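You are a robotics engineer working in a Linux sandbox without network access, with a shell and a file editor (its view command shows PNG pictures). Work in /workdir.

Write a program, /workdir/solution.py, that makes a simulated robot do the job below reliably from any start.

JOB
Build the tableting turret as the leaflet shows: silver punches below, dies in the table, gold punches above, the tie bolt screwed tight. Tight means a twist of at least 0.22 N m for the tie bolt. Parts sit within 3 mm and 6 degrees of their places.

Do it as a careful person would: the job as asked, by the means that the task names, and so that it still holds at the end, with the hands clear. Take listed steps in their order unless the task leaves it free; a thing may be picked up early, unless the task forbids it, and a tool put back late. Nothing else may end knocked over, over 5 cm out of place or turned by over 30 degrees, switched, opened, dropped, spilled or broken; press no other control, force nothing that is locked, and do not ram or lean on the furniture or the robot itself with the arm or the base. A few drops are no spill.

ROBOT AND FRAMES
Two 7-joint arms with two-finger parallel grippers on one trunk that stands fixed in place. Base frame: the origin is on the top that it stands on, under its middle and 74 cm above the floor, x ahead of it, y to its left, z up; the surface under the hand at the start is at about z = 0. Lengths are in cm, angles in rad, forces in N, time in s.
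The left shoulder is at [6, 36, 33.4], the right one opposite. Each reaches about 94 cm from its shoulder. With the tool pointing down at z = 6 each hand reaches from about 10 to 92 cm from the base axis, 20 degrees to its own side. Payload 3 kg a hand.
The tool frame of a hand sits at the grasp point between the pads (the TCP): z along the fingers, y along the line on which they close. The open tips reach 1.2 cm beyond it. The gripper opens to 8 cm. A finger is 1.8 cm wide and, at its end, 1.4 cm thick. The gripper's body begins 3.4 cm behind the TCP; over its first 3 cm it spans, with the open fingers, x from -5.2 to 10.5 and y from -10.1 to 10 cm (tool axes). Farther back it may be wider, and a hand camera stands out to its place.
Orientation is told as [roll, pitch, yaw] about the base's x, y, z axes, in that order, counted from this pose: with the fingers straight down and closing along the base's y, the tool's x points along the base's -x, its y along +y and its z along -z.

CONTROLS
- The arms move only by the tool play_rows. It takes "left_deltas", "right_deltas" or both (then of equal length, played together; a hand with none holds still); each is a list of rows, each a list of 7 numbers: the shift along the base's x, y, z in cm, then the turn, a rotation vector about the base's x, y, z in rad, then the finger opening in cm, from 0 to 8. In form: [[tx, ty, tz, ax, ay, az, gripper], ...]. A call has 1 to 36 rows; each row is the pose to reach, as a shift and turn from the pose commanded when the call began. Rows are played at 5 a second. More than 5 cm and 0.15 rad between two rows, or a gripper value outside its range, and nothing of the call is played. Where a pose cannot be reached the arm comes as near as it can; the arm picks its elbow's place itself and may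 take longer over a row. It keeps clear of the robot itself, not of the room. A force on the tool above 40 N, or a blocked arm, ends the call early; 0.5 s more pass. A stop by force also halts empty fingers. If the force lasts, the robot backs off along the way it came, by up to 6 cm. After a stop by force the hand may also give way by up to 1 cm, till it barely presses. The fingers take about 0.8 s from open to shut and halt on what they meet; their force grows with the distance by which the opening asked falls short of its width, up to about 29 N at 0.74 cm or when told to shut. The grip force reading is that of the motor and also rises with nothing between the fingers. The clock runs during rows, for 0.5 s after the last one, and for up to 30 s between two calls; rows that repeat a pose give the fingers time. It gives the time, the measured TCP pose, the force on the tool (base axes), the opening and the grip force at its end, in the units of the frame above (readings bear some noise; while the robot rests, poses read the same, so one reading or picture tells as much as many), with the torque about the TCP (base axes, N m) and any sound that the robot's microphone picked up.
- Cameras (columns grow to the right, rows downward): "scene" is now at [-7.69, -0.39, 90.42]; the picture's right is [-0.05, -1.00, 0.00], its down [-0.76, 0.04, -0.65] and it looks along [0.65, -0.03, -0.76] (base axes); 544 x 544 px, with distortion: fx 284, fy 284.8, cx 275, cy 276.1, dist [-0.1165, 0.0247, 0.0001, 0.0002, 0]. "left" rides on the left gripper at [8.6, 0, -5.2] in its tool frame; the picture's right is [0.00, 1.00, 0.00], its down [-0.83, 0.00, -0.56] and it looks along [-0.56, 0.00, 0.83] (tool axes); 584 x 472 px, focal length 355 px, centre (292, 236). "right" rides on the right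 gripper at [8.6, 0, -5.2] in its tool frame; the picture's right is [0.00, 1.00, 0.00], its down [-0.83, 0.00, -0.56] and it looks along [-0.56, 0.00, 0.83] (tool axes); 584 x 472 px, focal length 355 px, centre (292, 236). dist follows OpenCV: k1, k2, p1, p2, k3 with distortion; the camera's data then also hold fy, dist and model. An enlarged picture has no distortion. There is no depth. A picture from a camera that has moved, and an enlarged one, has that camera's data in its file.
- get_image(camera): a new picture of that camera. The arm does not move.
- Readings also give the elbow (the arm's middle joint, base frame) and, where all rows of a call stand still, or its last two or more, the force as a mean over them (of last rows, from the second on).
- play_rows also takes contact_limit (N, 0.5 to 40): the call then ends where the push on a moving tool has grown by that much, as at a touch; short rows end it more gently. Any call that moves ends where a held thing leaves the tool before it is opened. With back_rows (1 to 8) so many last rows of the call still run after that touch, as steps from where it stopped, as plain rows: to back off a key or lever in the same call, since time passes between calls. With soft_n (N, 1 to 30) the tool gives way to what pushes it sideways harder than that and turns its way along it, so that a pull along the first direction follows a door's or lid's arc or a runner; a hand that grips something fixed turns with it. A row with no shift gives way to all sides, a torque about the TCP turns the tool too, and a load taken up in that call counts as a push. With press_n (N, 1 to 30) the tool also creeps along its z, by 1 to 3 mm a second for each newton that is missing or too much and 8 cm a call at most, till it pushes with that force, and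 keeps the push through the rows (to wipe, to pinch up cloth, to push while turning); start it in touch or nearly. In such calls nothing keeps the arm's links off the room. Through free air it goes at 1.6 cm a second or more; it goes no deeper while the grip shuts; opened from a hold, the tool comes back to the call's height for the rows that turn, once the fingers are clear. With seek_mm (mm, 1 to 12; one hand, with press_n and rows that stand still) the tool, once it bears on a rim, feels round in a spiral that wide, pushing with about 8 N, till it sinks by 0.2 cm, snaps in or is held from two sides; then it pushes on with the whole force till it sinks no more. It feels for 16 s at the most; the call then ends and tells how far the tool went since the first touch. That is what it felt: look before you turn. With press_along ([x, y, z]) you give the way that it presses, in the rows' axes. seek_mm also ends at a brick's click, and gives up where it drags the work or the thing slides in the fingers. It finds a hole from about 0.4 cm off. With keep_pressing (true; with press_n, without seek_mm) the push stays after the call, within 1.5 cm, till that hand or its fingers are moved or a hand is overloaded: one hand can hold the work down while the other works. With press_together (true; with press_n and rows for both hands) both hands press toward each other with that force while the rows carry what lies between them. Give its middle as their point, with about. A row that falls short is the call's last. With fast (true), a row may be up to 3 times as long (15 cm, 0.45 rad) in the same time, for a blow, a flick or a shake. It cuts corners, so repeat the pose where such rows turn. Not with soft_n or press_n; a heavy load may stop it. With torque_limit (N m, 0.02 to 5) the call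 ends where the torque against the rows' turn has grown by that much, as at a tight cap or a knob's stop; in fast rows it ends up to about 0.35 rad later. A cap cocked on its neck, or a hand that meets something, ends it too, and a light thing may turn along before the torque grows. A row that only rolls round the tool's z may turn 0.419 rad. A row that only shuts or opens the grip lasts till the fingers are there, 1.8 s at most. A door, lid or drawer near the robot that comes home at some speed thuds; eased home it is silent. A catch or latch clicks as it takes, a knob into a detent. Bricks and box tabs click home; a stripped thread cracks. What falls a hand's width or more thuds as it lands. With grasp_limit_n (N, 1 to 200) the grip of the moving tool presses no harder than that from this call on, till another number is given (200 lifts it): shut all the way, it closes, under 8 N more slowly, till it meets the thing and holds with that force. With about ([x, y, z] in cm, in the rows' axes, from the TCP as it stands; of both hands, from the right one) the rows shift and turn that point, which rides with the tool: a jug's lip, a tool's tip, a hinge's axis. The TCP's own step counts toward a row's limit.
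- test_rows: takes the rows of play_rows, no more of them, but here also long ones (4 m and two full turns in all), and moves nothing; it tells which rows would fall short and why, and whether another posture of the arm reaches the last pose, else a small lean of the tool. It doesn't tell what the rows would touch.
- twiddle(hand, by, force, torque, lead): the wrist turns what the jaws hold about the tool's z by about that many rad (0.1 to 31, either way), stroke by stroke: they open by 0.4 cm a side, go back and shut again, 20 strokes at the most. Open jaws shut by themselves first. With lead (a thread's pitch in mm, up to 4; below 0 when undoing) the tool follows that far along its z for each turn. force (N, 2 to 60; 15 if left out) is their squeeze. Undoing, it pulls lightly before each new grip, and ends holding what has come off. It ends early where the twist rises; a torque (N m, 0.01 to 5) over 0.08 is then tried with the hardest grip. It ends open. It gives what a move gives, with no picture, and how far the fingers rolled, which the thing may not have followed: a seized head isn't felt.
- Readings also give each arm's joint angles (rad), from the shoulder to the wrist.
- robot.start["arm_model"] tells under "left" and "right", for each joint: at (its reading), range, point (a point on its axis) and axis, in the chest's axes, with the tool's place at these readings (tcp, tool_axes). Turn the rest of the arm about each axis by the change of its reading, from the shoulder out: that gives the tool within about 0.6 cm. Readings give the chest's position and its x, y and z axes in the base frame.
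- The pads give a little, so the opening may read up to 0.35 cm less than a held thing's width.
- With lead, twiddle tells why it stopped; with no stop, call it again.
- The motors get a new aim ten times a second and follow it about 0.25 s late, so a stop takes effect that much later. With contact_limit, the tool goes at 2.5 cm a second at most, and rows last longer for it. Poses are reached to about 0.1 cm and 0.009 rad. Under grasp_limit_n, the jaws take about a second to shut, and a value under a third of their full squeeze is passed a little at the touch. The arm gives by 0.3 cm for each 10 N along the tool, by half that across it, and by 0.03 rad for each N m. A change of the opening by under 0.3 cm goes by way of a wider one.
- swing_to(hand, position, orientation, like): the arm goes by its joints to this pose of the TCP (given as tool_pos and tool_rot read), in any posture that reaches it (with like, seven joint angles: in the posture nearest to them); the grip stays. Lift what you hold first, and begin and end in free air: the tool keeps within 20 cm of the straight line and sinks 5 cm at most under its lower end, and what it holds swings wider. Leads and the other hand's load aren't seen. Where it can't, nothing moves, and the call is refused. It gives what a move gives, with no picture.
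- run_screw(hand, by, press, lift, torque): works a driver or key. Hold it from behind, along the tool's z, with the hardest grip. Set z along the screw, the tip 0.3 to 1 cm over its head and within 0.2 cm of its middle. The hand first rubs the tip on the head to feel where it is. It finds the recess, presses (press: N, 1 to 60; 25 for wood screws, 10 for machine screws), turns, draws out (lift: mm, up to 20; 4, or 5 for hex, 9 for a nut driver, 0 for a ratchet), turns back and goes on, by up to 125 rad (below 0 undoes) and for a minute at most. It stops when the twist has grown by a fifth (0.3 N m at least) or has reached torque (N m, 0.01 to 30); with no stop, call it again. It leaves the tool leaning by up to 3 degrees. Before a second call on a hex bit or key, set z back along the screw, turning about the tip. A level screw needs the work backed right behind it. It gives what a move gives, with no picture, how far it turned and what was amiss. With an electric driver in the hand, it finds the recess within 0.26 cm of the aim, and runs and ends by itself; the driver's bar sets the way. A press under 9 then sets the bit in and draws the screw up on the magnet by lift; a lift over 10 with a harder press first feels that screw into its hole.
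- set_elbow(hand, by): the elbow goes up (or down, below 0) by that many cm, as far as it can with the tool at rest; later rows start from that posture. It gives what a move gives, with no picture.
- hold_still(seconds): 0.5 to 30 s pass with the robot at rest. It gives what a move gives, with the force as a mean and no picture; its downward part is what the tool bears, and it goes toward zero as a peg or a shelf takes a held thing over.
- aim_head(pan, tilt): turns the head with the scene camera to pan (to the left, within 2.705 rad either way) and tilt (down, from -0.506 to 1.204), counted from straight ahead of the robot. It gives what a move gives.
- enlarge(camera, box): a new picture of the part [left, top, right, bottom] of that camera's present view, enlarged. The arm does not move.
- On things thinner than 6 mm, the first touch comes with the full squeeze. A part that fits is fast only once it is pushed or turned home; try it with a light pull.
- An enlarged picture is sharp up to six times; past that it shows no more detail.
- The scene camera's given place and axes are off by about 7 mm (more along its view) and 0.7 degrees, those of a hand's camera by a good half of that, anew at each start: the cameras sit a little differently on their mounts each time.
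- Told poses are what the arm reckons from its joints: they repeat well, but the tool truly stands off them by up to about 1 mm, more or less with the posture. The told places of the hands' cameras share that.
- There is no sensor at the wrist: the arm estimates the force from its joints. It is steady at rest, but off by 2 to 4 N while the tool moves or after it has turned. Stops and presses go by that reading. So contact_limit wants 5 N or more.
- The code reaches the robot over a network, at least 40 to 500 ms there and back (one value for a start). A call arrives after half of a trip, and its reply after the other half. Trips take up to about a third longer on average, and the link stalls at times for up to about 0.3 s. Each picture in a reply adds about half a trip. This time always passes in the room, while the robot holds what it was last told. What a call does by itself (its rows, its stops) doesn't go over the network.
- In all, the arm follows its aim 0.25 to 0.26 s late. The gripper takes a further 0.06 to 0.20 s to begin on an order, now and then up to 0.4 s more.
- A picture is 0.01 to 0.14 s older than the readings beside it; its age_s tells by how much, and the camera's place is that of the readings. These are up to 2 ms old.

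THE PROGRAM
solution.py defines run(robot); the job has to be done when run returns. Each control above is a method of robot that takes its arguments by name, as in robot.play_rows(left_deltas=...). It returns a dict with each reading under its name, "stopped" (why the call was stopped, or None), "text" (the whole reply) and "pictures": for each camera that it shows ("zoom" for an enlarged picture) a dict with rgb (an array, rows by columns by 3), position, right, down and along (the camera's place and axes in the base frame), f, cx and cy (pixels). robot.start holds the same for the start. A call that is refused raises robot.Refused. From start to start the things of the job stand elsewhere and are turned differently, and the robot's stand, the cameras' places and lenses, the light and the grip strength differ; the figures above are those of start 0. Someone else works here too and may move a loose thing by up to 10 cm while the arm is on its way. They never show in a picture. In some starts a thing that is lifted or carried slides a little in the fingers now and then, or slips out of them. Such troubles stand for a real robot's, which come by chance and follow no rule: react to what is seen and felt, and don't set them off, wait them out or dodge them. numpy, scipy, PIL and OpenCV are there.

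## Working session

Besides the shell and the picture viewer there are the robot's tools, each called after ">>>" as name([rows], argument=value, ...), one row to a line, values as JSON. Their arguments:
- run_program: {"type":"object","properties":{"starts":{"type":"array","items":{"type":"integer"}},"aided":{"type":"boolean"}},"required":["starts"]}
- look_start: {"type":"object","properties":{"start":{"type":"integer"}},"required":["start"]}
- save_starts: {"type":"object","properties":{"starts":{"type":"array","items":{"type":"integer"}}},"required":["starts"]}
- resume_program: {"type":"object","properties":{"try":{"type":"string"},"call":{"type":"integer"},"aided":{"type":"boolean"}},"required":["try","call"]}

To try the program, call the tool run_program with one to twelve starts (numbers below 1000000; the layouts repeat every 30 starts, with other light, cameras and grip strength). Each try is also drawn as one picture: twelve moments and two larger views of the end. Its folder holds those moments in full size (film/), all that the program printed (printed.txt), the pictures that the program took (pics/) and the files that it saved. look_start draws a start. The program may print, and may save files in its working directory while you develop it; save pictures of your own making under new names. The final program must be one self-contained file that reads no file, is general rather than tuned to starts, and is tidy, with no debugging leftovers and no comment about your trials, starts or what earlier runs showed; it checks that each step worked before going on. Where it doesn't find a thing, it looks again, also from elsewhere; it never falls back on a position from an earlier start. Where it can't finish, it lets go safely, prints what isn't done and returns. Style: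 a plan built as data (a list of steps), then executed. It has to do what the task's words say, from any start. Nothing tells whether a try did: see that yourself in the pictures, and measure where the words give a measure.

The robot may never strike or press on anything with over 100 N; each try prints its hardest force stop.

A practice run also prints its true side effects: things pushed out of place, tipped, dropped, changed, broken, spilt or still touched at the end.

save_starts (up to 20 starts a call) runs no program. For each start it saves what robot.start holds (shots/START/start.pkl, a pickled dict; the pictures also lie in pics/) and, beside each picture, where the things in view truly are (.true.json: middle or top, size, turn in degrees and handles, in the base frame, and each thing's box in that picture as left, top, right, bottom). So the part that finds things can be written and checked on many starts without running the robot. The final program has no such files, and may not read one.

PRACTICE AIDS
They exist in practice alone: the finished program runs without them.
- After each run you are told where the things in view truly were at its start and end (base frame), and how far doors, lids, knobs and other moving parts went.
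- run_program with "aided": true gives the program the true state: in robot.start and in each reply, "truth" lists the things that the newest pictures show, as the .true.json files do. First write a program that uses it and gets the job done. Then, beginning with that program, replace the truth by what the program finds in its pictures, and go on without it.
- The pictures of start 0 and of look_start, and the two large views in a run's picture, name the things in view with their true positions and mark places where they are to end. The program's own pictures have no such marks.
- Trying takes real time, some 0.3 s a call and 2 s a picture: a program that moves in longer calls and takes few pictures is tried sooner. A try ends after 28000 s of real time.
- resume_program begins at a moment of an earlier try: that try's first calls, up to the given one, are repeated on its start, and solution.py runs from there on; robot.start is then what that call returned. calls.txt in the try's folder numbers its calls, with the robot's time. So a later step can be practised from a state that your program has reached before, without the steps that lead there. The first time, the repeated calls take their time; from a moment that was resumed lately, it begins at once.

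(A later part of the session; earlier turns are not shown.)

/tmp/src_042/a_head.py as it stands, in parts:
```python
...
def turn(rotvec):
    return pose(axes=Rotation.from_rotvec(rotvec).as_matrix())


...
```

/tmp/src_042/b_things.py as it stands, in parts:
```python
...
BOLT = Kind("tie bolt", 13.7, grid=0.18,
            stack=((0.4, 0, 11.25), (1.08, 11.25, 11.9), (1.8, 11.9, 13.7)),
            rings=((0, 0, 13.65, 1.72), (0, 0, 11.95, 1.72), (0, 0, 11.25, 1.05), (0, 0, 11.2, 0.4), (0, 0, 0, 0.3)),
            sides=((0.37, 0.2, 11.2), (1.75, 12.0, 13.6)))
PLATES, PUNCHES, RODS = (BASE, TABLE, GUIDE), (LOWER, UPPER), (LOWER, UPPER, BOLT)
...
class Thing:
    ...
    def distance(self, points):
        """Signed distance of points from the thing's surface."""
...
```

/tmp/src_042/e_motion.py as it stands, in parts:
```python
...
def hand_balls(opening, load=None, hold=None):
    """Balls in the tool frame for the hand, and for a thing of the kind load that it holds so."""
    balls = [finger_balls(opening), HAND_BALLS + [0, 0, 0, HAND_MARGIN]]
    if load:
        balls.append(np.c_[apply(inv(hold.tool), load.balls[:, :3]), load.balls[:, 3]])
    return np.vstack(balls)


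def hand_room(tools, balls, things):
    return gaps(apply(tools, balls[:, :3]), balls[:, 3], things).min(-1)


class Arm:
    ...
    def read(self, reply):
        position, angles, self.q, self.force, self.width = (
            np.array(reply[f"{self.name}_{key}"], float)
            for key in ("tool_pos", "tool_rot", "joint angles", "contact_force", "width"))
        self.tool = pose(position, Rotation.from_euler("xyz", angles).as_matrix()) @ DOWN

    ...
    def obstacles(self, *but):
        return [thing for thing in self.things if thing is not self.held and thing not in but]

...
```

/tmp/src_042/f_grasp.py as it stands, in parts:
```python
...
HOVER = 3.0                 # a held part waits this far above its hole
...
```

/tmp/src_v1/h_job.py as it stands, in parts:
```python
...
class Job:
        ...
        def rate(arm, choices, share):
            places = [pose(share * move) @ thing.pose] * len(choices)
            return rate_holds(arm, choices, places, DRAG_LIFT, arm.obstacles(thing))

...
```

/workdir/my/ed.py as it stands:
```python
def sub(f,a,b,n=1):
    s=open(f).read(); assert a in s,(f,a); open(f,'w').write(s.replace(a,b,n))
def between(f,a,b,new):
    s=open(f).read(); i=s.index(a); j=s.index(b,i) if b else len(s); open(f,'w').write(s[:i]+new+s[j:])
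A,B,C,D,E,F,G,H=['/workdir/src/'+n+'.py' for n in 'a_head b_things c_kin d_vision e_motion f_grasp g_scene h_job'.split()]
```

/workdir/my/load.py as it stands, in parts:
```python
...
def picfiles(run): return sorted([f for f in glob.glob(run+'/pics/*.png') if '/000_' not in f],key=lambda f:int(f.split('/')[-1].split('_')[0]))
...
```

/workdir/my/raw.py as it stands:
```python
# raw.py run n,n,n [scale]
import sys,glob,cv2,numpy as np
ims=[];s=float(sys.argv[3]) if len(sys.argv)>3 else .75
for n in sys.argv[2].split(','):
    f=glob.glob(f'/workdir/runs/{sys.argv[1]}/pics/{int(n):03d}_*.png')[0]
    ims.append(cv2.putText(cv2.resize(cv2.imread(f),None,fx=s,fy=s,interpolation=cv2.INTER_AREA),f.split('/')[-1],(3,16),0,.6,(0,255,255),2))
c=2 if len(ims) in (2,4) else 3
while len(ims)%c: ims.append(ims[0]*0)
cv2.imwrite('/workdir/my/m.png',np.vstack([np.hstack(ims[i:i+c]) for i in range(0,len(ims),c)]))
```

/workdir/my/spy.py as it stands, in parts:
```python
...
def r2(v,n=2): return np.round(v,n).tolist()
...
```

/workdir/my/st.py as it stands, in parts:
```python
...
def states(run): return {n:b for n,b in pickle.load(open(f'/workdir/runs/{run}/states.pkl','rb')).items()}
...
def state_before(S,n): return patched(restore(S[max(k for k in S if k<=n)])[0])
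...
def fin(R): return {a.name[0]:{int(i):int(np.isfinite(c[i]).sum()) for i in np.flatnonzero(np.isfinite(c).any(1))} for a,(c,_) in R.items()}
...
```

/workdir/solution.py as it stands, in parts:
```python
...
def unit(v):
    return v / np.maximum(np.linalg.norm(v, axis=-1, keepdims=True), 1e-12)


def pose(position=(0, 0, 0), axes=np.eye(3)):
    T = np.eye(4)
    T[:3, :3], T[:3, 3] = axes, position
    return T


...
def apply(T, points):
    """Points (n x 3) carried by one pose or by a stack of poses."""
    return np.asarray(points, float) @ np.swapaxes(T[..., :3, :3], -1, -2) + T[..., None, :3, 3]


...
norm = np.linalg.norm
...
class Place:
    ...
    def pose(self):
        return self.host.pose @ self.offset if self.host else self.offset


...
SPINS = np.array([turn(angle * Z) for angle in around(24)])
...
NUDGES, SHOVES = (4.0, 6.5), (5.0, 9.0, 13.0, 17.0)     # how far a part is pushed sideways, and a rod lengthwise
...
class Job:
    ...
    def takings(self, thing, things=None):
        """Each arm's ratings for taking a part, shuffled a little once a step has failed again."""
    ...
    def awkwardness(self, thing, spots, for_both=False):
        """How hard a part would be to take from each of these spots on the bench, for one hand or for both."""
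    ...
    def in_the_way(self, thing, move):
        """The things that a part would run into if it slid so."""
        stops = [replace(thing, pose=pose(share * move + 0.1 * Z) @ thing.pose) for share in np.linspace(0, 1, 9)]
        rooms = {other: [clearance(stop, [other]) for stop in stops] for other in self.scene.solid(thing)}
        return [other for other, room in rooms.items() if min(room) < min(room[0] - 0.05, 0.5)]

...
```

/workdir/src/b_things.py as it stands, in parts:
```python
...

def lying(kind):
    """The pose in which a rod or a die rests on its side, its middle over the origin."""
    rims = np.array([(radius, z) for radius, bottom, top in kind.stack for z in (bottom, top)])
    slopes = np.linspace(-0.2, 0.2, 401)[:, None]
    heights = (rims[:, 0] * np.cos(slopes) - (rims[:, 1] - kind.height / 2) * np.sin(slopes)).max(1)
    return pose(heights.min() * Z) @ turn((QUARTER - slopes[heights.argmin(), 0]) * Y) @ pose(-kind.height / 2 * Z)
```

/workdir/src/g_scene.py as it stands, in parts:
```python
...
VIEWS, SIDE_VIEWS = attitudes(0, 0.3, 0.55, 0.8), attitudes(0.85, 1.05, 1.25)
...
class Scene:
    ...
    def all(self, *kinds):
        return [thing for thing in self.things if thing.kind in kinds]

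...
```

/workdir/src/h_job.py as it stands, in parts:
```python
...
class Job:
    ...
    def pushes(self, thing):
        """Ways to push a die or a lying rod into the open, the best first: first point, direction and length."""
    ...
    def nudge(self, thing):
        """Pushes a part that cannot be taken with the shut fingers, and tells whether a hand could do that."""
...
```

View /workdir/runs/044_start116/film.png

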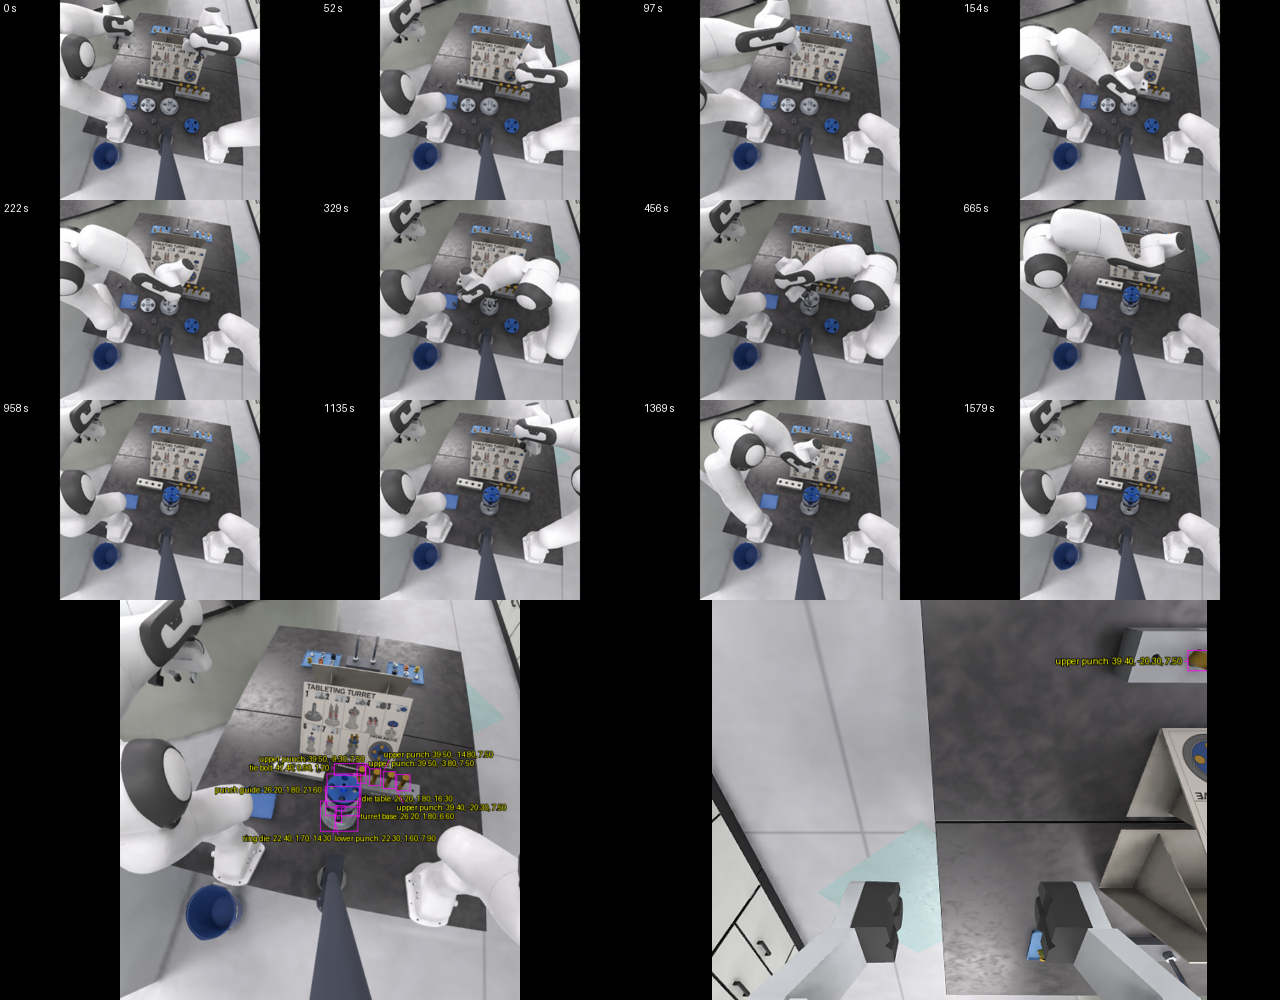

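```bash
cd /workdir && cat > my/t26.py <<'E'
exec(open('/workdir/my/st.py').read())
import time
for f in picfiles('/workdir/runs/044_start116'):
    n=int(f.split('/')[-1][:3])
    if 233<=n<=330:
        d=json.load(open(f[:-3]+'json')); p=np.array(d['position']);a=np.array(d['along'])
        print(n,f[-9:-4],r2(p,0),r2(p+a*(1.2-p[2])/a[2],0))
S=states('026_start86')
j=state_before(S,222)
b=j.scene.all(BOLT)[0]
t=time.time()
for s,w,l in j.pushes(b): print(r2(s),r2(w),l)
print(time.time()-t)
E
export OMP_NUM_THREADS=1 OPENBLAS_NUM_THREADS=1; python my/t26.py; python my/raw.py 044_start116 235,237,240,242,244,247 0.7; cat src/g_scene.py | sed -n 1,260p
```

```text
237 right [29.0, -2.0, 28.0] [20.0, 3.0, 1.0]
244 right [27.0, -1.0, 31.0] [18.0, 4.0, 1.0]
246 right [40.0, 1.0, 37.0] [19.0, 1.0, 1.0]
249 right [12.0, 2.0, 36.0] [33.0, 2.0, 1.0]
256 _left [21.0, -9.0, 13.0] [12.0, -19.0, 1.0]
263 _left [36.0, 2.0, 30.0] [3.0, 1.0, 1.0]
271 _left [38.0, 2.0, 33.0] [1.0, 1.0, 1.0]
273 _left [48.0, 14.0, 23.0] [47.0, 1.0, 1.0]
275 _left [38.0, -9.0, 23.0] [48.0, 1.0, 1.0]
278 _left [57.0, -9.0, 23.0] [47.0, 1.0, 1.0]
281 _left [48.0, 0.0, 45.0] [47.0, 1.0, 1.0]
283 _left [38.0, -9.0, 23.0] [48.0, 1.0, 1.0]
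286 _left [57.0, 10.0, 23.0] [47.0, 1.0, 1.0]
288 _left [38.0, 10.0, 23.0] [48.0, 1.0, 1.0]
291 _left [47.0, 1.0, 45.0] [47.0, 1.0, 1.0]
293 _left [64.0, 17.0, 38.0] [48.0, 1.0, 1.0]
295 _left [80.0, 10.0, 38.0] [58.0, 10.0, 1.0]
298 _left [32.0, 10.0, 45.0] [32.0, 10.0, 1.0]
301 right [81.0, -15.0, 38.0] [59.0, -16.0, 1.0]
304 right [31.0, -15.0, 45.0] [31.0, -15.0, 1.0]
308 _left [57.0, 35.0, 45.0] [57.0, 35.0, 1.0]
310 _left [59.0, 43.0, 24.0] [72.0, 43.0, 1.0]
312 _left [81.0, 52.0, 24.0] [72.0, 43.0, 1.0]
315 _left [72.0, 30.0, 23.0] [72.0, 44.0, 1.0]
321 _left [57.0, 10.0, 23.0] [48.0, 1.0, 1.0]
324 _left [38.0, -9.0, 23.0] [48.0, 1.0, 1.0]
326 _left [38.0, 10.0, 23.0] [48.0, 1.0, 1.0]
328 _left [48.0, 1.0, 45.0] [48.0, 1.0, 1.0]
0.0055201053619384766
# ---------------------------------------------------------------- keeping track of the things

def attitudes(*tilts):
    """Ways for a camera or a tool to point down, so far from the plumb line."""
    return np.array([turn(azimuth * Z) @ turn(tilt * Y) @ turn(roll * Z) @ DOWN
                     for tilt in tilts for azimuth in around(8 if tilt else 1) for roll in around(8)])


VIEWS, SIDE_VIEWS = attitudes(0, 0.3, 0.55, 0.8), attitudes(0.85, 1.05, 1.25)
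SWEEP = [np.array([x, y, 0]) for x, y in ((0, 24), (0, 0), (0, -24), (14, -36), (14, 36), (-14, 14), (-14, -14))]
SURE, LIKELY = 0.75, 0.55   # how well pictures have to bear a thing out
FAINT = 0.42                # and a fallen punch or the tie bolt, which hardly stand out from a dark bench
SLID = 0.55                 # a held part that is seen this far off has moved in the fingers
PROPPED = 4.5               # about this high lies a punch that has fallen on other things
SEATED = 0.4                # a part that is seen this near to a place in a hole rests there


def area_round(point, reach):
    return np.clip([point[:2] - reach, point[:2] + reach], *BENCH)


def distinct(things):
    """The things in the order of their support, without those that stand where a surer one does."""
    kept = []
    for thing in sorted(things, key=lambda thing: -thing.support):
        if all(norm(thing.middle - other.middle) > 2.5 for other in kept):
            kept.append(thing)
    return kept


def clearance(thing, others):
    """The room between a part and the other things; below zero if they overlap."""
    centres = apply(thing.pose, thing.kind.balls[:, :3])
    return min((other.distance(centres) - thing.kind.balls[:, 3]).min() for other in others if other is not thing)


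def reaches_into(part, hole):
    """Whether a part stands in a hole, or leans in it no more than the hole allows."""
    foot, axis = (part.pose - hole.pose)[:3, 3], part.pose[:3, 2]
    mouth = foot + axis * (hole.depth - foot[2]) / max(axis[2], 0.1)
    return -0.5 < foot[2] < hole.depth + 0.5 and norm(foot[:2]) < 1 and norm(mouth[:2]) < 0.6 + 0.2 * min(foot[2], 2)


class Scene:
    """What stands on the bench, and the looking that keeps this up to date."""

    def __init__(self, robot):
        self.things = [Thing(POLE, pose())]
        self.arms = [Arm(name, robot, self.things) for name in ("left", "right")]
        for arm, other in zip(self.arms, self.arms[::-1]):
            arm.other = other
            self.things.append(Thing(PEDESTAL, pose(arm.kinematics.shoulder * [1, 1, 0])))
        self.lost = []              # things that are not where they were
        self.zone = BENCH           # the part of the bench that belongs to this job

    def all(self, *kinds):
        return [thing for thing in self.things if thing.kind in kinds]

    def solid(self, *but):
        return [thing for thing in self.things if thing.kind not in (UNSEEN, BEHIND_LEAFLET) and thing not in but]

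    def look(self, point, distance, earlier=(), slant=0.0):
        """A picture of a point from about this distance and slant, and from elsewhere than the earlier pictures."""
        ways = -VIEWS[:, :3, 2]
        bias = 2.5 * np.abs(np.arccos(ways[:, 2].clip(0, 1)) - slant)
        for picture in earlier:
            bias += 4 * np.exp(-(norm(ways - unit(picture.eye - point), axis=1) / (0.3 + 0.4 * slant)) ** 2)
        return self.best_view(self.arms, point, distance, VIEWS, bias)

    def side_view(self, arm):
        """A picture, by the other hand, of the foot of a held rod, across the plane in which that can swing."""
        point, ways = apply(arm.held.pose, [3 * Z])[0], -SIDE_VIEWS[:, :3, 2]
        bias = 5 * arm.hides(point, ways) - 6 * np.abs(ways @ arm.tool[:3, 1])
        return self.best_view([arm.other], point, 36, SIDE_VIEWS, bias)

    def best_view(self, arms, point, distance, views, bias):
        """A picture of a point by one of these arms, in the view that costs least with this bias."""
        for thing in self.solid(*self.lost):
            bias = bias + 3 * thing.hides(point - distance * views[:, :3, 2], point + Z, 0.3)
        for reach in (distance, 1.3 * distance, 1.7 * distance):
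            options = []
            for arm in arms:
                costs, postures = arm.rate_poses(pose(point) @ views @ pose(-reach * Z) @ inv(arm.lens.mount))
                options.append((np.min(costs + bias), arm, postures[np.argmin(costs + bias)]))
            cost, arm, posture = min(options, key=lambda option: option[0])
            if np.isfinite(cost):
                arm.travel(posture)
                return arm.picture()
        raise Trouble("no camera can be brought to look there")

    def close_ups(self, point, count=2):
        pictures = []
        for _ in range(count):
            pictures.append(self.look(point, 26, pictures, 0.55))
        return pictures

    # -- the first look round

    def survey(self):
        """Finds the racks and the leaflet, calibrates the cameras on the racks, and finds the loose parts."""
        unseen = Thing(UNSEEN, pose(28 * Z))
        self.things[:] = self.all(POLE, PEDESTAL) + [unseen]
        for arm in self.arms:
            arm.lens.error = np.zeros(7)
            arm.line(pose(max(44 - arm.tool[2, 3], 0) * Z) @ arm.aim, 20)
        views = (self.look(BENCH.mean(0) @ [X, Y] + offset, 55) for offset in SWEEP)
        overview = [next(views) for _ in range(3)]
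        for kind, punch in STOCK.items():
            rack, = self.discover(kind, 1, BENCH, overview, views, self.judge_rack)
            self.things += [Thing(punch, slot.pose, slot) for slot in slots(rack, punch)]
        middle = np.mean([rack.pose[:3, 3] for rack in self.all(*STOCK)], axis=0)
        leaflet, = self.discover(LEAFLET, 1, area_round(middle, 22), overview, views,
                                 lambda guess, _: self.judge_apart(guess, overview))
        self.things.append(Thing(BEHIND_LEAFLET, leaflet.pose))
        unseen.pose = pose(15 * Z)

        middle -= 16 * leaflet.pose[:3, 1]
        self.zone, close_ups = area_round(middle, np.array([36, 60])), []
        views = (self.look(middle - offset, 46) for offset in SWEEP)
        for arm in self.arms[::-1]:
            overview.append(next(views))
            close_ups += self.circle_rack(arm)
        overview.append(next(views))
        self.calibrate(overview + close_ups, 2.0)
        fit(leaflet, overview, self.solid(), 1.5)
        for kind, count in ((BASE, 1), (TABLE, 1), (GUIDE, 1), (TRAY, 0), (DIE, 4), (BOLT, 1)):
            self.discover(kind, count, self.zone, overview, views,
                          lambda guess, picture: self.judge_part(guess, picture, overview + close_ups))
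        self.calibrate(overview + close_ups, 0.45)
        self.things.remove(unseen)

    def discover(self, kind, count, area, overview, views, judge):
        """Adds the things of a kind that the overview shows, taking more views until there are so many."""
        others, guesses, searched = self.solid(), [], 0
        while True:
            for picture in overview[searched:]:
                for rest in [lying(kind), pose()] if kind is BOLT else [pose()]:
                    guesses += [(guess, picture) for guess in search(kind, rest, picture, area, others, 5 + 2 * count)]
            for guess, picture in guesses:
                guess.support = judge(guess, picture)
            found, searched = [], len(overview)
            DEBUG(kind.name, [(t.middle.round(1).tolist(), round(np.degrees(heading(t.pose))), round(float(t.support), 2)) for t in distinct([g for g, _ in guesses])[:count + 2]])
            for guess in distinct([guess for guess, _ in guesses]):
                if guess.support > 0.6 and (not kind.stack or clearance(guess, others) > -1):
                    found.append(guess)
            if len(found) >= count:
                self.things += found[:max(count, 1)]
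                return found[:count]
            overview += [view for view in [next(views, None)] if view]
            if len(overview) == searched:
                raise Trouble(f"{count - len(found)} {kind.name} could not be found")

    def judge_rack(self, rack, picture):
        punches = [Thing(STOCK[rack.kind], slot.pose) for slot in slots(rack, STOCK[rack.kind])]
        stock = np.mean([fit(punch, [picture], [rack] + punches, 0.3) for punch in punches])
        return (0.7 * fit(rack, [picture], self.solid() + punches, 0.3) + 0.3 * stock) ** 2

    def judge_apart(self, thing, pictures):
        """How well the pictures bear a thing out if each of them may have it in a slightly different place."""
        twins = [fit_nearby(thing, [picture], self.solid(), 1.2) for picture in pictures]
        shares = [visible_edges(picture, thing, self.solid())[2] + 1e-6 for picture in pictures]
        return np.average([twin.support for twin in twins], weights=shares)

    def judge_part(self, part, picture, pictures):
        if part.kind is BOLT and part.upright:
            top = pose(apply(part.pose, [BOLT.height * Z])[0])
            scan(part, top @ LEANS @ pose(-BOLT.height * Z), pictures, self.solid())
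            return fit(part, pictures, self.solid(), 0.3, FREE)
        if part.kind is DIE and any(tray.distance(part.pose[None, :3, 3] + 0.1 * Z) < 0 for tray in self.all(TRAY)):
            ray = picture.eye - part.middle
            part.pose = pose(TRAY_FLOOR * ray / ray[2]) @ part.pose
        return fit(part, pictures, self.solid(), 0.4)

    def circle_rack(self, arm):
        """Pictures of a rack from several sides and heights."""
        rounds = []
        for rack in self.all(*STOCK):
            way = rack.middle - arm.kinematics.shoulder
            rounds.append(arm.rate_poses(np.array([
                pose(rack.pose[:3, 3] + z * Z) @ turn((np.arctan2(way[1], way[0]) + arm.side * angle) * Z) @ DOWN
                for angle, z in ((1.6, 24), (0, 24), (-1.6, 24), (-3.1, 24), (-3.1, 38))])))
        costs, postures = min(rounds, key=lambda option: option[0].clip(0, 3).sum())
        pictures = []
        for posture in postures[np.isfinite(costs)]:
            arm.travel(posture)
            pictures.append(arm.picture())
        return pictures

    def calibrate(self, pictures, reach):
        """Corrects the cameras' mounts and the things' places until all pictures agree."""
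        sightings, others = [], self.solid()
        for picture in pictures:
            for thing in self.all(*STOCK, *PLATES, UPPER, LOWER):
                if visible_edges(picture, thing, others)[2] > 0.4 and (reach < 1 or thing.kind is not LOWER):
                    twin = fit_nearby(thing, [picture], others, reach)
                    if twin.support > 0.7:
                        sightings += [replace(s, thing=thing) for s in sight(picture, twin, self.solid(thing), 0.1)]
        if len(sightings) < 8:
            raise Trouble("the cameras could not be calibrated")
        for width in (3, 1, 0.3, 0.2):
            adjust(sightings, width, ON_TABLE, [arm.lens for arm in self.arms])
        DEBUG("calibrated", len(sightings), [(a.lens.error * [1, 1, 1, 100, 100, 100, 100]).round(2).tolist() for a in self.arms])

    # -- what sits where

    @property
    def base(self):
        return self.all(BASE)[0]

    def seated(self, *kinds):
        return [thing for kind in kinds for thing in self.all(kind) if thing.host is self.base]

    def vacant(self, kind, places):
        taken = [thing.place.pose for thing in self.all(kind) if thing.host and thing not in self.lost]
        return [place for place in places if all(norm((place.pose - T)[:2, 3]) > 1 for T in taken)]

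    def open_seats(self, kind):
        seat = SEATS[kind]
        return self.vacant(kind, [Place(pose(station + seat.height * Z), self.base, seat.depth)
                                  for station in (STATIONS if seat.count > 1 else [0 * Z])])

    def open_slots(self, kind):
        return self.vacant(kind, slots(self.all(SLOTS[kind][0])[0], kind)) if kind in SLOTS else []

    def group(self, thing):
        """The thing and all that sits together with it in the turret or a rack."""
        return [other for other in self.things if (other.host or other) is (thing.host or thing)]

    def shift(self, thing, new_pose):
        move = new_pose @ inv(thing.pose)
        for other in self.group(thing):
            other.pose = move @ other.pose

    # -- checking

    def confirm(self, thing, picture, reach):
        """Refines the place of a part that is about to be taken or has just been put on the bench."""
        twin = fit_nearby(thing, [picture], self.solid(), reach)
        DEBUG("   seen", r2(twin.support), "moved", r2(twin.middle - thing.middle), SPY.true(twin))
        if twin.support < (FAINT if thing.kind is BOLT or thing.streaky else 0.5):
            raise Trouble(f"the {thing.kind.name} is not where it should be", *filter(None, [thing.host, thing]))
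        if thing.upright and not thing.kind.period:
            twin.pose = pose(twin.middle - thing.middle) @ thing.pose
        thing.pose = twin.pose

    def confirm_host(self, host, pictures):
        """Refines the place of the turret or a rack, if the pictures show enough of it from above."""
        face = host.pose[:3, 3] + host.kind.face * Z
        pictures = [picture for picture in pictures if unit(picture.eye - face)[2] > 0.4]
        if not pictures:
            return
        share = max(visible_edges(picture, host, self.solid())[2] for picture in pictures)
        twin = fit_nearby(host, pictures, self.solid(), 0.75 if share > 0.5 else 0.3)
        DEBUG("   host", r2(share), r2(twin.support), "moved", r2(twin.middle - host.middle), SPY.true(twin))
        if twin.support > LIKELY and share > 0.28:
            self.shift(host, twin.pose)
        elif share > 0.5:
            raise Trouble(f"the {host.kind.name} is not where it should be", host)

    def confirm_grip(self, arm, picture, host):Traceback (most recent call last):
  File "/workdir/my/raw.py", line 5, in <module>
    f=glob.glob(f'/workdir/runs/{sys.argv[1]}/pics/{int(n):03d}_*.png')[0]
      ~~~~~~~~~~~~~~~~~~~~~~~~~~~~~~~~~~~~~~~~~~~~~~~~~~~~~~~~~~~~~~~~~^^^
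IndexError: list index out of range
```

View /workdir/my/m.png

```text
The path /workdir/my/m.png does not exist. Please provide a valid path.
```

```bash
cd /workdir && cat > my/t26.py <<'E'
exec(open('/workdir/my/st.py').read())
import time
S=states('026_start86')
j=state_before(S,222); self=j
thing=b=j.scene.all(BOLT)[0]
print('site',j.site)
axis, ways = unit(thing.pose[:3, 2] * [1, 1, 0]), SPINS[:, :3, 0]
ends = apply(thing.pose, [1.5 * Z, (thing.kind.height - 1) * Z])
pushes = [(end, way, length, 1) for end, way in zip(ends, (axis, -axis)) for length in SHOVES]
pushes += [(end, way, length, 0.5) for end in ends for way in ways[np.abs(ways @ axis) < 0.55] for length in NUDGES]
moves = np.array([share * length * way for _, way, length, share in pushes] + [0 * X])
costs = self.awkwardness(thing, thing.middle * [1, 1, 0] + moves) + 0.1 * norm(moves, axis=1)
print(costs[-1])
for p,m,c in zip(pushes,moves,costs): print(r2(p[0],1),r2(p[1]),p[2:],r2(c),[o.kind.name for o in j.in_the_way(thing,p[3]*m)])
t=time.time(); print(fin(j.takings(b)),time.time()-t)
E
export OMP_NUM_THREADS=1 OPENBLAS_NUM_THREADS=1; python my/t26.py; grep -n "def pushes" -A22 runs/026_start86/solution.py;  grep -n "def nudge" -A32 runs/026_start86/solution.py
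```

```text
site [26.12254654  1.88909356 -0.00001115]
-2.07617083912619
[48.2, 6.2, 0.6] [-0.16, -0.99, 0.0] (5.0, 1) -1.46 []
[48.2, 6.2, 0.6] [-0.16, -0.99, 0.0] (9.0, 1) -0.43 ['upper punch block']
[48.2, 6.2, 0.6] [-0.16, -0.99, 0.0] (13.0, 1) inf ['upper punch block']
[48.2, 6.2, 0.6] [-0.16, -0.99, 0.0] (17.0, 1) inf ['upper punch block']
[46.4, -4.8, 1.9] [0.16, 0.99, -0.0] (5.0, 1) -0.77 []
[46.4, -4.8, 1.9] [0.16, 0.99, -0.0] (9.0, 1) inf []
[46.4, -4.8, 1.9] [0.16, 0.99, -0.0] (13.0, 1) inf []
[46.4, -4.8, 1.9] [0.16, 0.99, -0.0] (17.0, 1) inf ['leaflet']
[48.2, 6.2, 0.6] [1.0, 0.0, 0.0] (4.0, 0.5) inf []
[48.2, 6.2, 0.6] [1.0, 0.0, 0.0] (6.5, 0.5) inf []
[48.2, 6.2, 0.6] [0.97, 0.26, 0.0] (4.0, 0.5) inf []
[48.2, 6.2, 0.6] [0.97, 0.26, 0.0] (6.5, 0.5) inf []
[48.2, 6.2, 0.6] [-0.87, 0.5, 0.0] (4.0, 0.5) -2.0 []
[48.2, 6.2, 0.6] [-0.87, 0.5, 0.0] (6.5, 0.5) -1.74 ['upper punch block']
[48.2, 6.2, 0.6] [-0.97, 0.26, 0.0] (4.0, 0.5) -1.52 []
[48.2, 6.2, 0.6] [-0.97, 0.26, 0.0] (6.5, 0.5) -0.9 ['upper punch block']
[48.2, 6.2, 0.6] [-1.0, 0.0, 0.0] (4.0, 0.5) -1.14 []
[48.2, 6.2, 0.6] [-1.0, 0.0, 0.0] (6.5, 0.5) inf ['upper punch block']
[48.2, 6.2, 0.6] [-0.97, -0.26, 0.0] (4.0, 0.5) -0.94 []
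[48.2, 6.2, 0.6] [-0.97, -0.26, 0.0] (6.5, 0.5) inf ['upper punch block']
[48.2, 6.2, 0.6] [0.87, -0.5, 0.0] (4.0, 0.5) inf []
[48.2, 6.2, 0.6] [0.87, -0.5, 0.0] (6.5, 0.5) inf []
[48.2, 6.2, 0.6] [0.97, -0.26, 0.0] (4.0, 0.5) inf []
[48.2, 6.2, 0.6] [0.97, -0.26, 0.0] (6.5, 0.5) inf []
[46.4, -4.8, 1.9] [1.0, 0.0, 0.0] (4.0, 0.5) inf []
[46.4, -4.8, 1.9] [1.0, 0.0, 0.0] (6.5, 0.5) inf []
[46.4, -4.8, 1.9] [0.97, 0.26, 0.0] (4.0, 0.5) inf []
[46.4, -4.8, 1.9] [0.97, 0.26, 0.0] (6.5, 0.5) inf []
[46.4, -4.8, 1.9] [-0.87, 0.5, 0.0] (4.0, 0.5) -2.0 []
[46.4, -4.8, 1.9] [-0.87, 0.5, 0.0] (6.5, 0.5) -1.74 ['upper punch block']
[46.4, -4.8, 1.9] [-0.97, 0.26, 0.0] (4.0, 0.5) -1.52 []
[46.4, -4.8, 1.9] [-0.97, 0.26, 0.0] (6.5, 0.5) -0.9 ['upper punch block']
[46.4, -4.8, 1.9] [-1.0, 0.0, 0.0] (4.0, 0.5) -1.14 []
[46.4, -4.8, 1.9] [-1.0, 0.0, 0.0] (6.5, 0.5) inf ['upper punch block']
[46.4, -4.8, 1.9] [-0.97, -0.26, 0.0] (4.0, 0.5) -0.94 []
[46.4, -4.8, 1.9] [-0.97, -0.26, 0.0] (6.5, 0.5) inf ['upper punch block']
[46.4, -4.8, 1.9] [0.87, -0.5, 0.0] (4.0, 0.5) inf []
[46.4, -4.8, 1.9] [0.87, -0.5, 0.0] (6.5, 0.5) inf []
[46.4, -4.8, 1.9] [0.97, -0.26, 0.0] (4.0, 0.5) inf []
[46.4, -4.8, 1.9] [0.97, -0.26, 0.0] (6.5, 0.5) inf []
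{'l': {}, 'r': {}} 0.1575298309326172
1741:    def pushes(self, thing):
1742-        """Ways to push a die, or one end of a lying rod, into the open: first point, direction and length."""
1743-        spots = [thing.middle] if thing.kind is DIE else apply(thing.pose, [1.5 * Z, (thing.kind.height - 1) * Z])
1744-        ways = [way for way in SPINS[:, :3, 0] if thing.kind is DIE or abs(way @ thing.pose[:3, 2]) < 0.55]
1745-        pushes = [(spot, way, length) for spot in spots for way in ways for length in NUDGES]
1746-        costs = self.awkwardness(thing, np.array([(spot + length * way) * [1, 1, 0] for spot, way, length in pushes]))
1747-        for index in np.argsort(costs)[:np.isfinite(costs).sum()]:
1748-            spot, way, length = pushes[index]
1749-            for gap in (1.6, 1.1):
1750-                yield (spot + (thing.distance(spot[None] - 2 * way)[0] - 2 - gap) * way) * [1, 1, 0], way, length
1751-
1752-    def nudge(self, thing):
1753-        """Pushes a part that cannot be taken with the shut fingers, and tells whether a hand could do that."""
1754-        balls, others = hand_balls(0), self.arms[0].obstacles(thing)
1755-        tools = np.array([pose((0.15 - hand_room(view, balls, [])) * Z) @ view for view in VIEWS])
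1756-        for start, way, length in self.pushes(thing):
1757-            stops = [pose(start + on * way + up * Z) @ turn(np.arctan2(way[1], way[0]) * Z)
1758-                     for on, up in ((0, HOVER + 1), (0, 0), (length / 2, 0), (length, 0), (length - 0.3, HOVER + 1))]
1759-            paths = np.stack([stop @ tools for stop in stops], axis=1)
1760-            paths = paths[(hand_room(paths, balls, others).min(1) > 0) & (hand_room(paths[:, 1], balls, [thing]) > 0.1)]
1761-            rated = [(arm, *arm.rate(paths, others)) for arm in self.arms]
1762-            arm, rating, postures = min(rated, key=lambda option: option[1].min(initial=np.inf))
1763-            if np.isfinite(rating).any():
1752:    def nudge(self, thing):
1753-        """Pushes a part that cannot be taken with the shut fingers, and tells whether a hand could do that."""
1754-        balls, others = hand_balls(0), self.arms[0].obstacles(thing)
1755-        tools = np.array([pose((0.15 - hand_room(view, balls, [])) * Z) @ view for view in VIEWS])
1756-        for start, way, length in self.pushes(thing):
1757-            stops = [pose(start + on * way + up * Z) @ turn(np.arctan2(way[1], way[0]) * Z)
1758-                     for on, up in ((0, HOVER + 1), (0, 0), (length / 2, 0), (length, 0), (length - 0.3, HOVER + 1))]
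1759-            paths = np.stack([stop @ tools for stop in stops], axis=1)
1760-            paths = paths[(hand_room(paths, balls, others).min(1) > 0) & (hand_room(paths[:, 1], balls, [thing]) > 0.1)]
1761-            rated = [(arm, *arm.rate(paths, others)) for arm in self.arms]
1762-            arm, rating, postures = min(rated, key=lambda option: option[1].min(initial=np.inf))
1763-            if np.isfinite(rating).any():
1764-                DEBUG('   drag nudge', r2(start), r2(way), length, r2(rating.min()))
1765-                arm.fingers(0)
1766-                arm.travel(postures[rating.argmin(), 0])
1767-                for tool in paths[rating.argmin(), 1:]:
1768-                    arm.line(tool, 2, contact_limit=10)
1769-                self.scene.find(thing)
1770-                return True
1771-        return False
1772-
1773-    # -- the steps
1774-
1775-    def free_hands(self):
1776-        for arm in self.arms:
1777-            if arm.held:
1778-                self.set_down(arm)
1779-            if not arm.opening:
1780-                arm.fingers(max(arm.width + PLAY, 3))
1781-            if hand_room(arm.tool, arm.balls(), self.scene.solid()) < 1:
1782-                arm.line(arm.aim @ pose(-5 * Z))
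1783-
1784-    def find_parts(self):
```

```bash
cd /workdir && cp src/h_job.py /tmp/h_job_044.py && cat > my/e26.py <<'E'
exec(open('/workdir/my/ed.py').read())
between(H,'    def pushes(self, thing):','    def nudge(self, thing):','''    def pushes(self, thing):
        """Ways to push a die or a lying rod into the open, the best first: first point, direction and length."""
        axis, ways = unit(thing.pose[:3, 2] * [1, 1, 0]), SPINS[:, :3, 0]
        pushes = [(thing.middle, way, length, 1) for way in ways for length in NUDGES]
        if thing.kind in RODS:
            ends = apply(thing.pose, [1.5 * Z, (thing.kind.height - 1) * Z])
            pushes = [(end, way, length, 1) for end, way in zip(ends, (axis, -axis)) for length in SHOVES]
            pushes += [(end, way, length, 0.5) for end in ends for way in ways[np.abs(ways @ axis) < 0.55]
                       for length in NUDGES]
        moves = np.array([share * length * way for _, way, length, share in pushes] + [0 * X])
        costs = self.awkwardness(thing, thing.middle * [1, 1, 0] + moves) + 0.1 * norm(moves, axis=1)
        for index in np.flatnonzero(np.isfinite(costs[:-1])):
            spot, *_, share = pushes[index]
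            blocked = self.in_the_way(thing, share * moves[index])
            costs[index] += np.inf if blocked else -self.ease(thing, pushed(thing, spot, moves[index]))
        for index in np.argsort(costs)[:np.sum(costs < costs[-1])]:
            spot, way, length, _ = pushes[index]
            for gap in (1.6, 1.1):
                DEBUG("   push", r2(spot), r2(way), length, r2(costs[index] - costs[-1]))
                yield (spot + (thing.distance(spot[None] - 2 * way)[0] - 2 - gap) * way) * [1, 1, 0], way, length

    def ease(self, thing, new_pose):
        """A measure of the choice of grasps for a part if it lay so; 0 if there is none."""
        takings = self.takings(replace(thing, pose=new_pose), self.arms[0].obstacles(thing))
        return 2 * np.log1p(sum(np.isfinite(costs).sum() for costs, _ in takings.values()))

''')
sub(B,'def lying(kind):','''def pushed(thing, spot, move):
    """The pose of a lying part whose middle a push at this spot has moved so; a push off the middle also turns it."""
    lever = (spot - thing.middle) * [1, 1, 0]
    spin = turn(np.cross(lever, move) / max(lever @ lever, 1))
    return pose(thing.middle + move) @ spin @ pose(-thing.middle) @ thing.pose


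def lying(kind):''')
E
python my/e26.py; cat > my/t26.py <<'E'
exec(open('/workdir/my/st.py').read())
import time
DEBUG=print
S=states('026_start86')
j=state_before(S,222); self=j
thing=b=j.scene.all(BOLT)[0]
t=time.time()
balls, others = hand_balls(0), self.arms[0].obstacles(thing)
tools = np.array([pose((0.15 - hand_room(view, balls, [])) * Z) @ view for view in VIEWS])
tools = tools[tools[:, 2, 3] < 1.8]
for start, way, length in self.pushes(thing):
            stops = [(0, HOVER + 1), *((on, 0) for on in np.linspace(0, length, int(2 + length / 3))),
                     (length - 0.3, HOVER + 1)]
            paths = np.stack([pose(start + on * way + up * Z) @ turn(np.arctan2(way[1], way[0]) * Z) @ tools
                              for on, up in stops], axis=1)
            n0=len(paths)
            paths = paths[hand_room(paths[:, 1], balls, others + [thing]) > 0.1]; n1=len(paths)
            paths = paths[hand_room(paths, balls, others).min(1) > 0]
            rated = [(arm, *arm.rate(paths, others)) for arm in self.arms]
            print('      ',r2(start),n0,n1,len(paths),[(np.isfinite(r[1]).sum(),r2(r[1].min(initial=np.inf))) for r in rated],round(time.time()-t))
E
export OMP_NUM_THREADS=1 OPENBLAS_NUM_THREADS=1; python my/t26.py
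```

```text
   push [46.38, -4.77, 1.88] [-0.87, 0.5, 0.0] 4.0 -3.51
       [49.44, -6.53, 0.0] 96 0 0 [(np.int64(0), inf), (np.int64(0), inf)] 3
   push [46.38, -4.77, 1.88] [-0.87, 0.5, 0.0] 4.0 -3.51
       [49.0, -6.28, 0.0] 96 0 0 [(np.int64(0), inf), (np.int64(0), inf)] 3
   push [46.38, -4.77, 1.88] [-0.97, 0.26, 0.0] 4.0 -3.03
       [49.67, -5.65, 0.0] 96 0 0 [(np.int64(0), inf), (np.int64(0), inf)] 3
   push [46.38, -4.77, 1.88] [-0.97, 0.26, 0.0] 4.0 -3.03
       [49.19, -5.52, 0.0] 96 0 0 [(np.int64(0), inf), (np.int64(0), inf)] 3
   push [46.38, -4.77, 1.88] [-0.97, -0.26, 0.0] 4.0 -2.08
       [49.83, -3.85, 0.0] 96 0 0 [(np.int64(0), inf), (np.int64(0), inf)] 3
   push [46.38, -4.77, 1.88] [-0.97, -0.26, 0.0] 4.0 -2.08
       [49.35, -3.98, 0.0] 96 0 0 [(np.int64(0), inf), (np.int64(0), inf)] 3
   push [46.38, -4.77, 1.88] [-1.0, 0.0, 0.0] 4.0 -1.84
       [49.81, -4.77, 0.0] 96 0 0 [(np.int64(0), inf), (np.int64(0), inf)] 3
   push [46.38, -4.77, 1.88] [-1.0, 0.0, 0.0] 4.0 -1.84
       [49.31, -4.77, 0.0] 96 0 0 [(np.int64(0), inf), (np.int64(0), inf)] 3
   push [48.18, 6.21, 0.57] [-0.87, 0.5, 0.0] 4.0 -1.31
       [50.02, 5.14, 0.0] 96 3 1 [(np.int64(1), 1.04), (np.int64(0), inf)] 3
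   push [48.18, 6.21, 0.57] [-0.87, 0.5, 0.0] 4.0 -1.31
       [49.59, 5.39, 0.0] 96 2 0 [(np.int64(0), inf), (np.int64(0), inf)] 3
   push [48.18, 6.21, 0.57] [-0.97, 0.26, 0.0] 4.0 -0.83
       [50.12, 5.69, 0.0] 96 2 0 [(np.int64(0), inf), (np.int64(0), inf)] 3
   push [48.18, 6.21, 0.57] [-0.97, 0.26, 0.0] 4.0 -0.83
       [49.64, 5.82, 0.0] 96 1 0 [(np.int64(0), inf), (np.int64(0), inf)] 3
   push [48.18, 6.21, 0.57] [-1.0, 0.0, 0.0] 4.0 -0.45
       [50.21, 6.21, 0.0] 96 4 0 [(np.int64(0), inf), (np.int64(0), inf)] 3
   push [48.18, 6.21, 0.57] [-1.0, 0.0, 0.0] 4.0 -0.45
       [49.71, 6.21, 0.0] 96 4 0 [(np.int64(0), inf), (np.int64(0), inf)] 3
   push [48.18, 6.21, 0.57] [-0.97, -0.26, 0.0] 4.0 -0.25
       [50.28, 6.77, 0.0] 96 0 0 [(np.int64(0), inf), (np.int64(0), inf)] 3
   push [48.18, 6.21, 0.57] [-0.97, -0.26, 0.0] 4.0 -0.25
       [49.8, 6.64, 0.0] 96 3 1 [(np.int64(1), 1.11), (np.int64(0), inf)] 3
```

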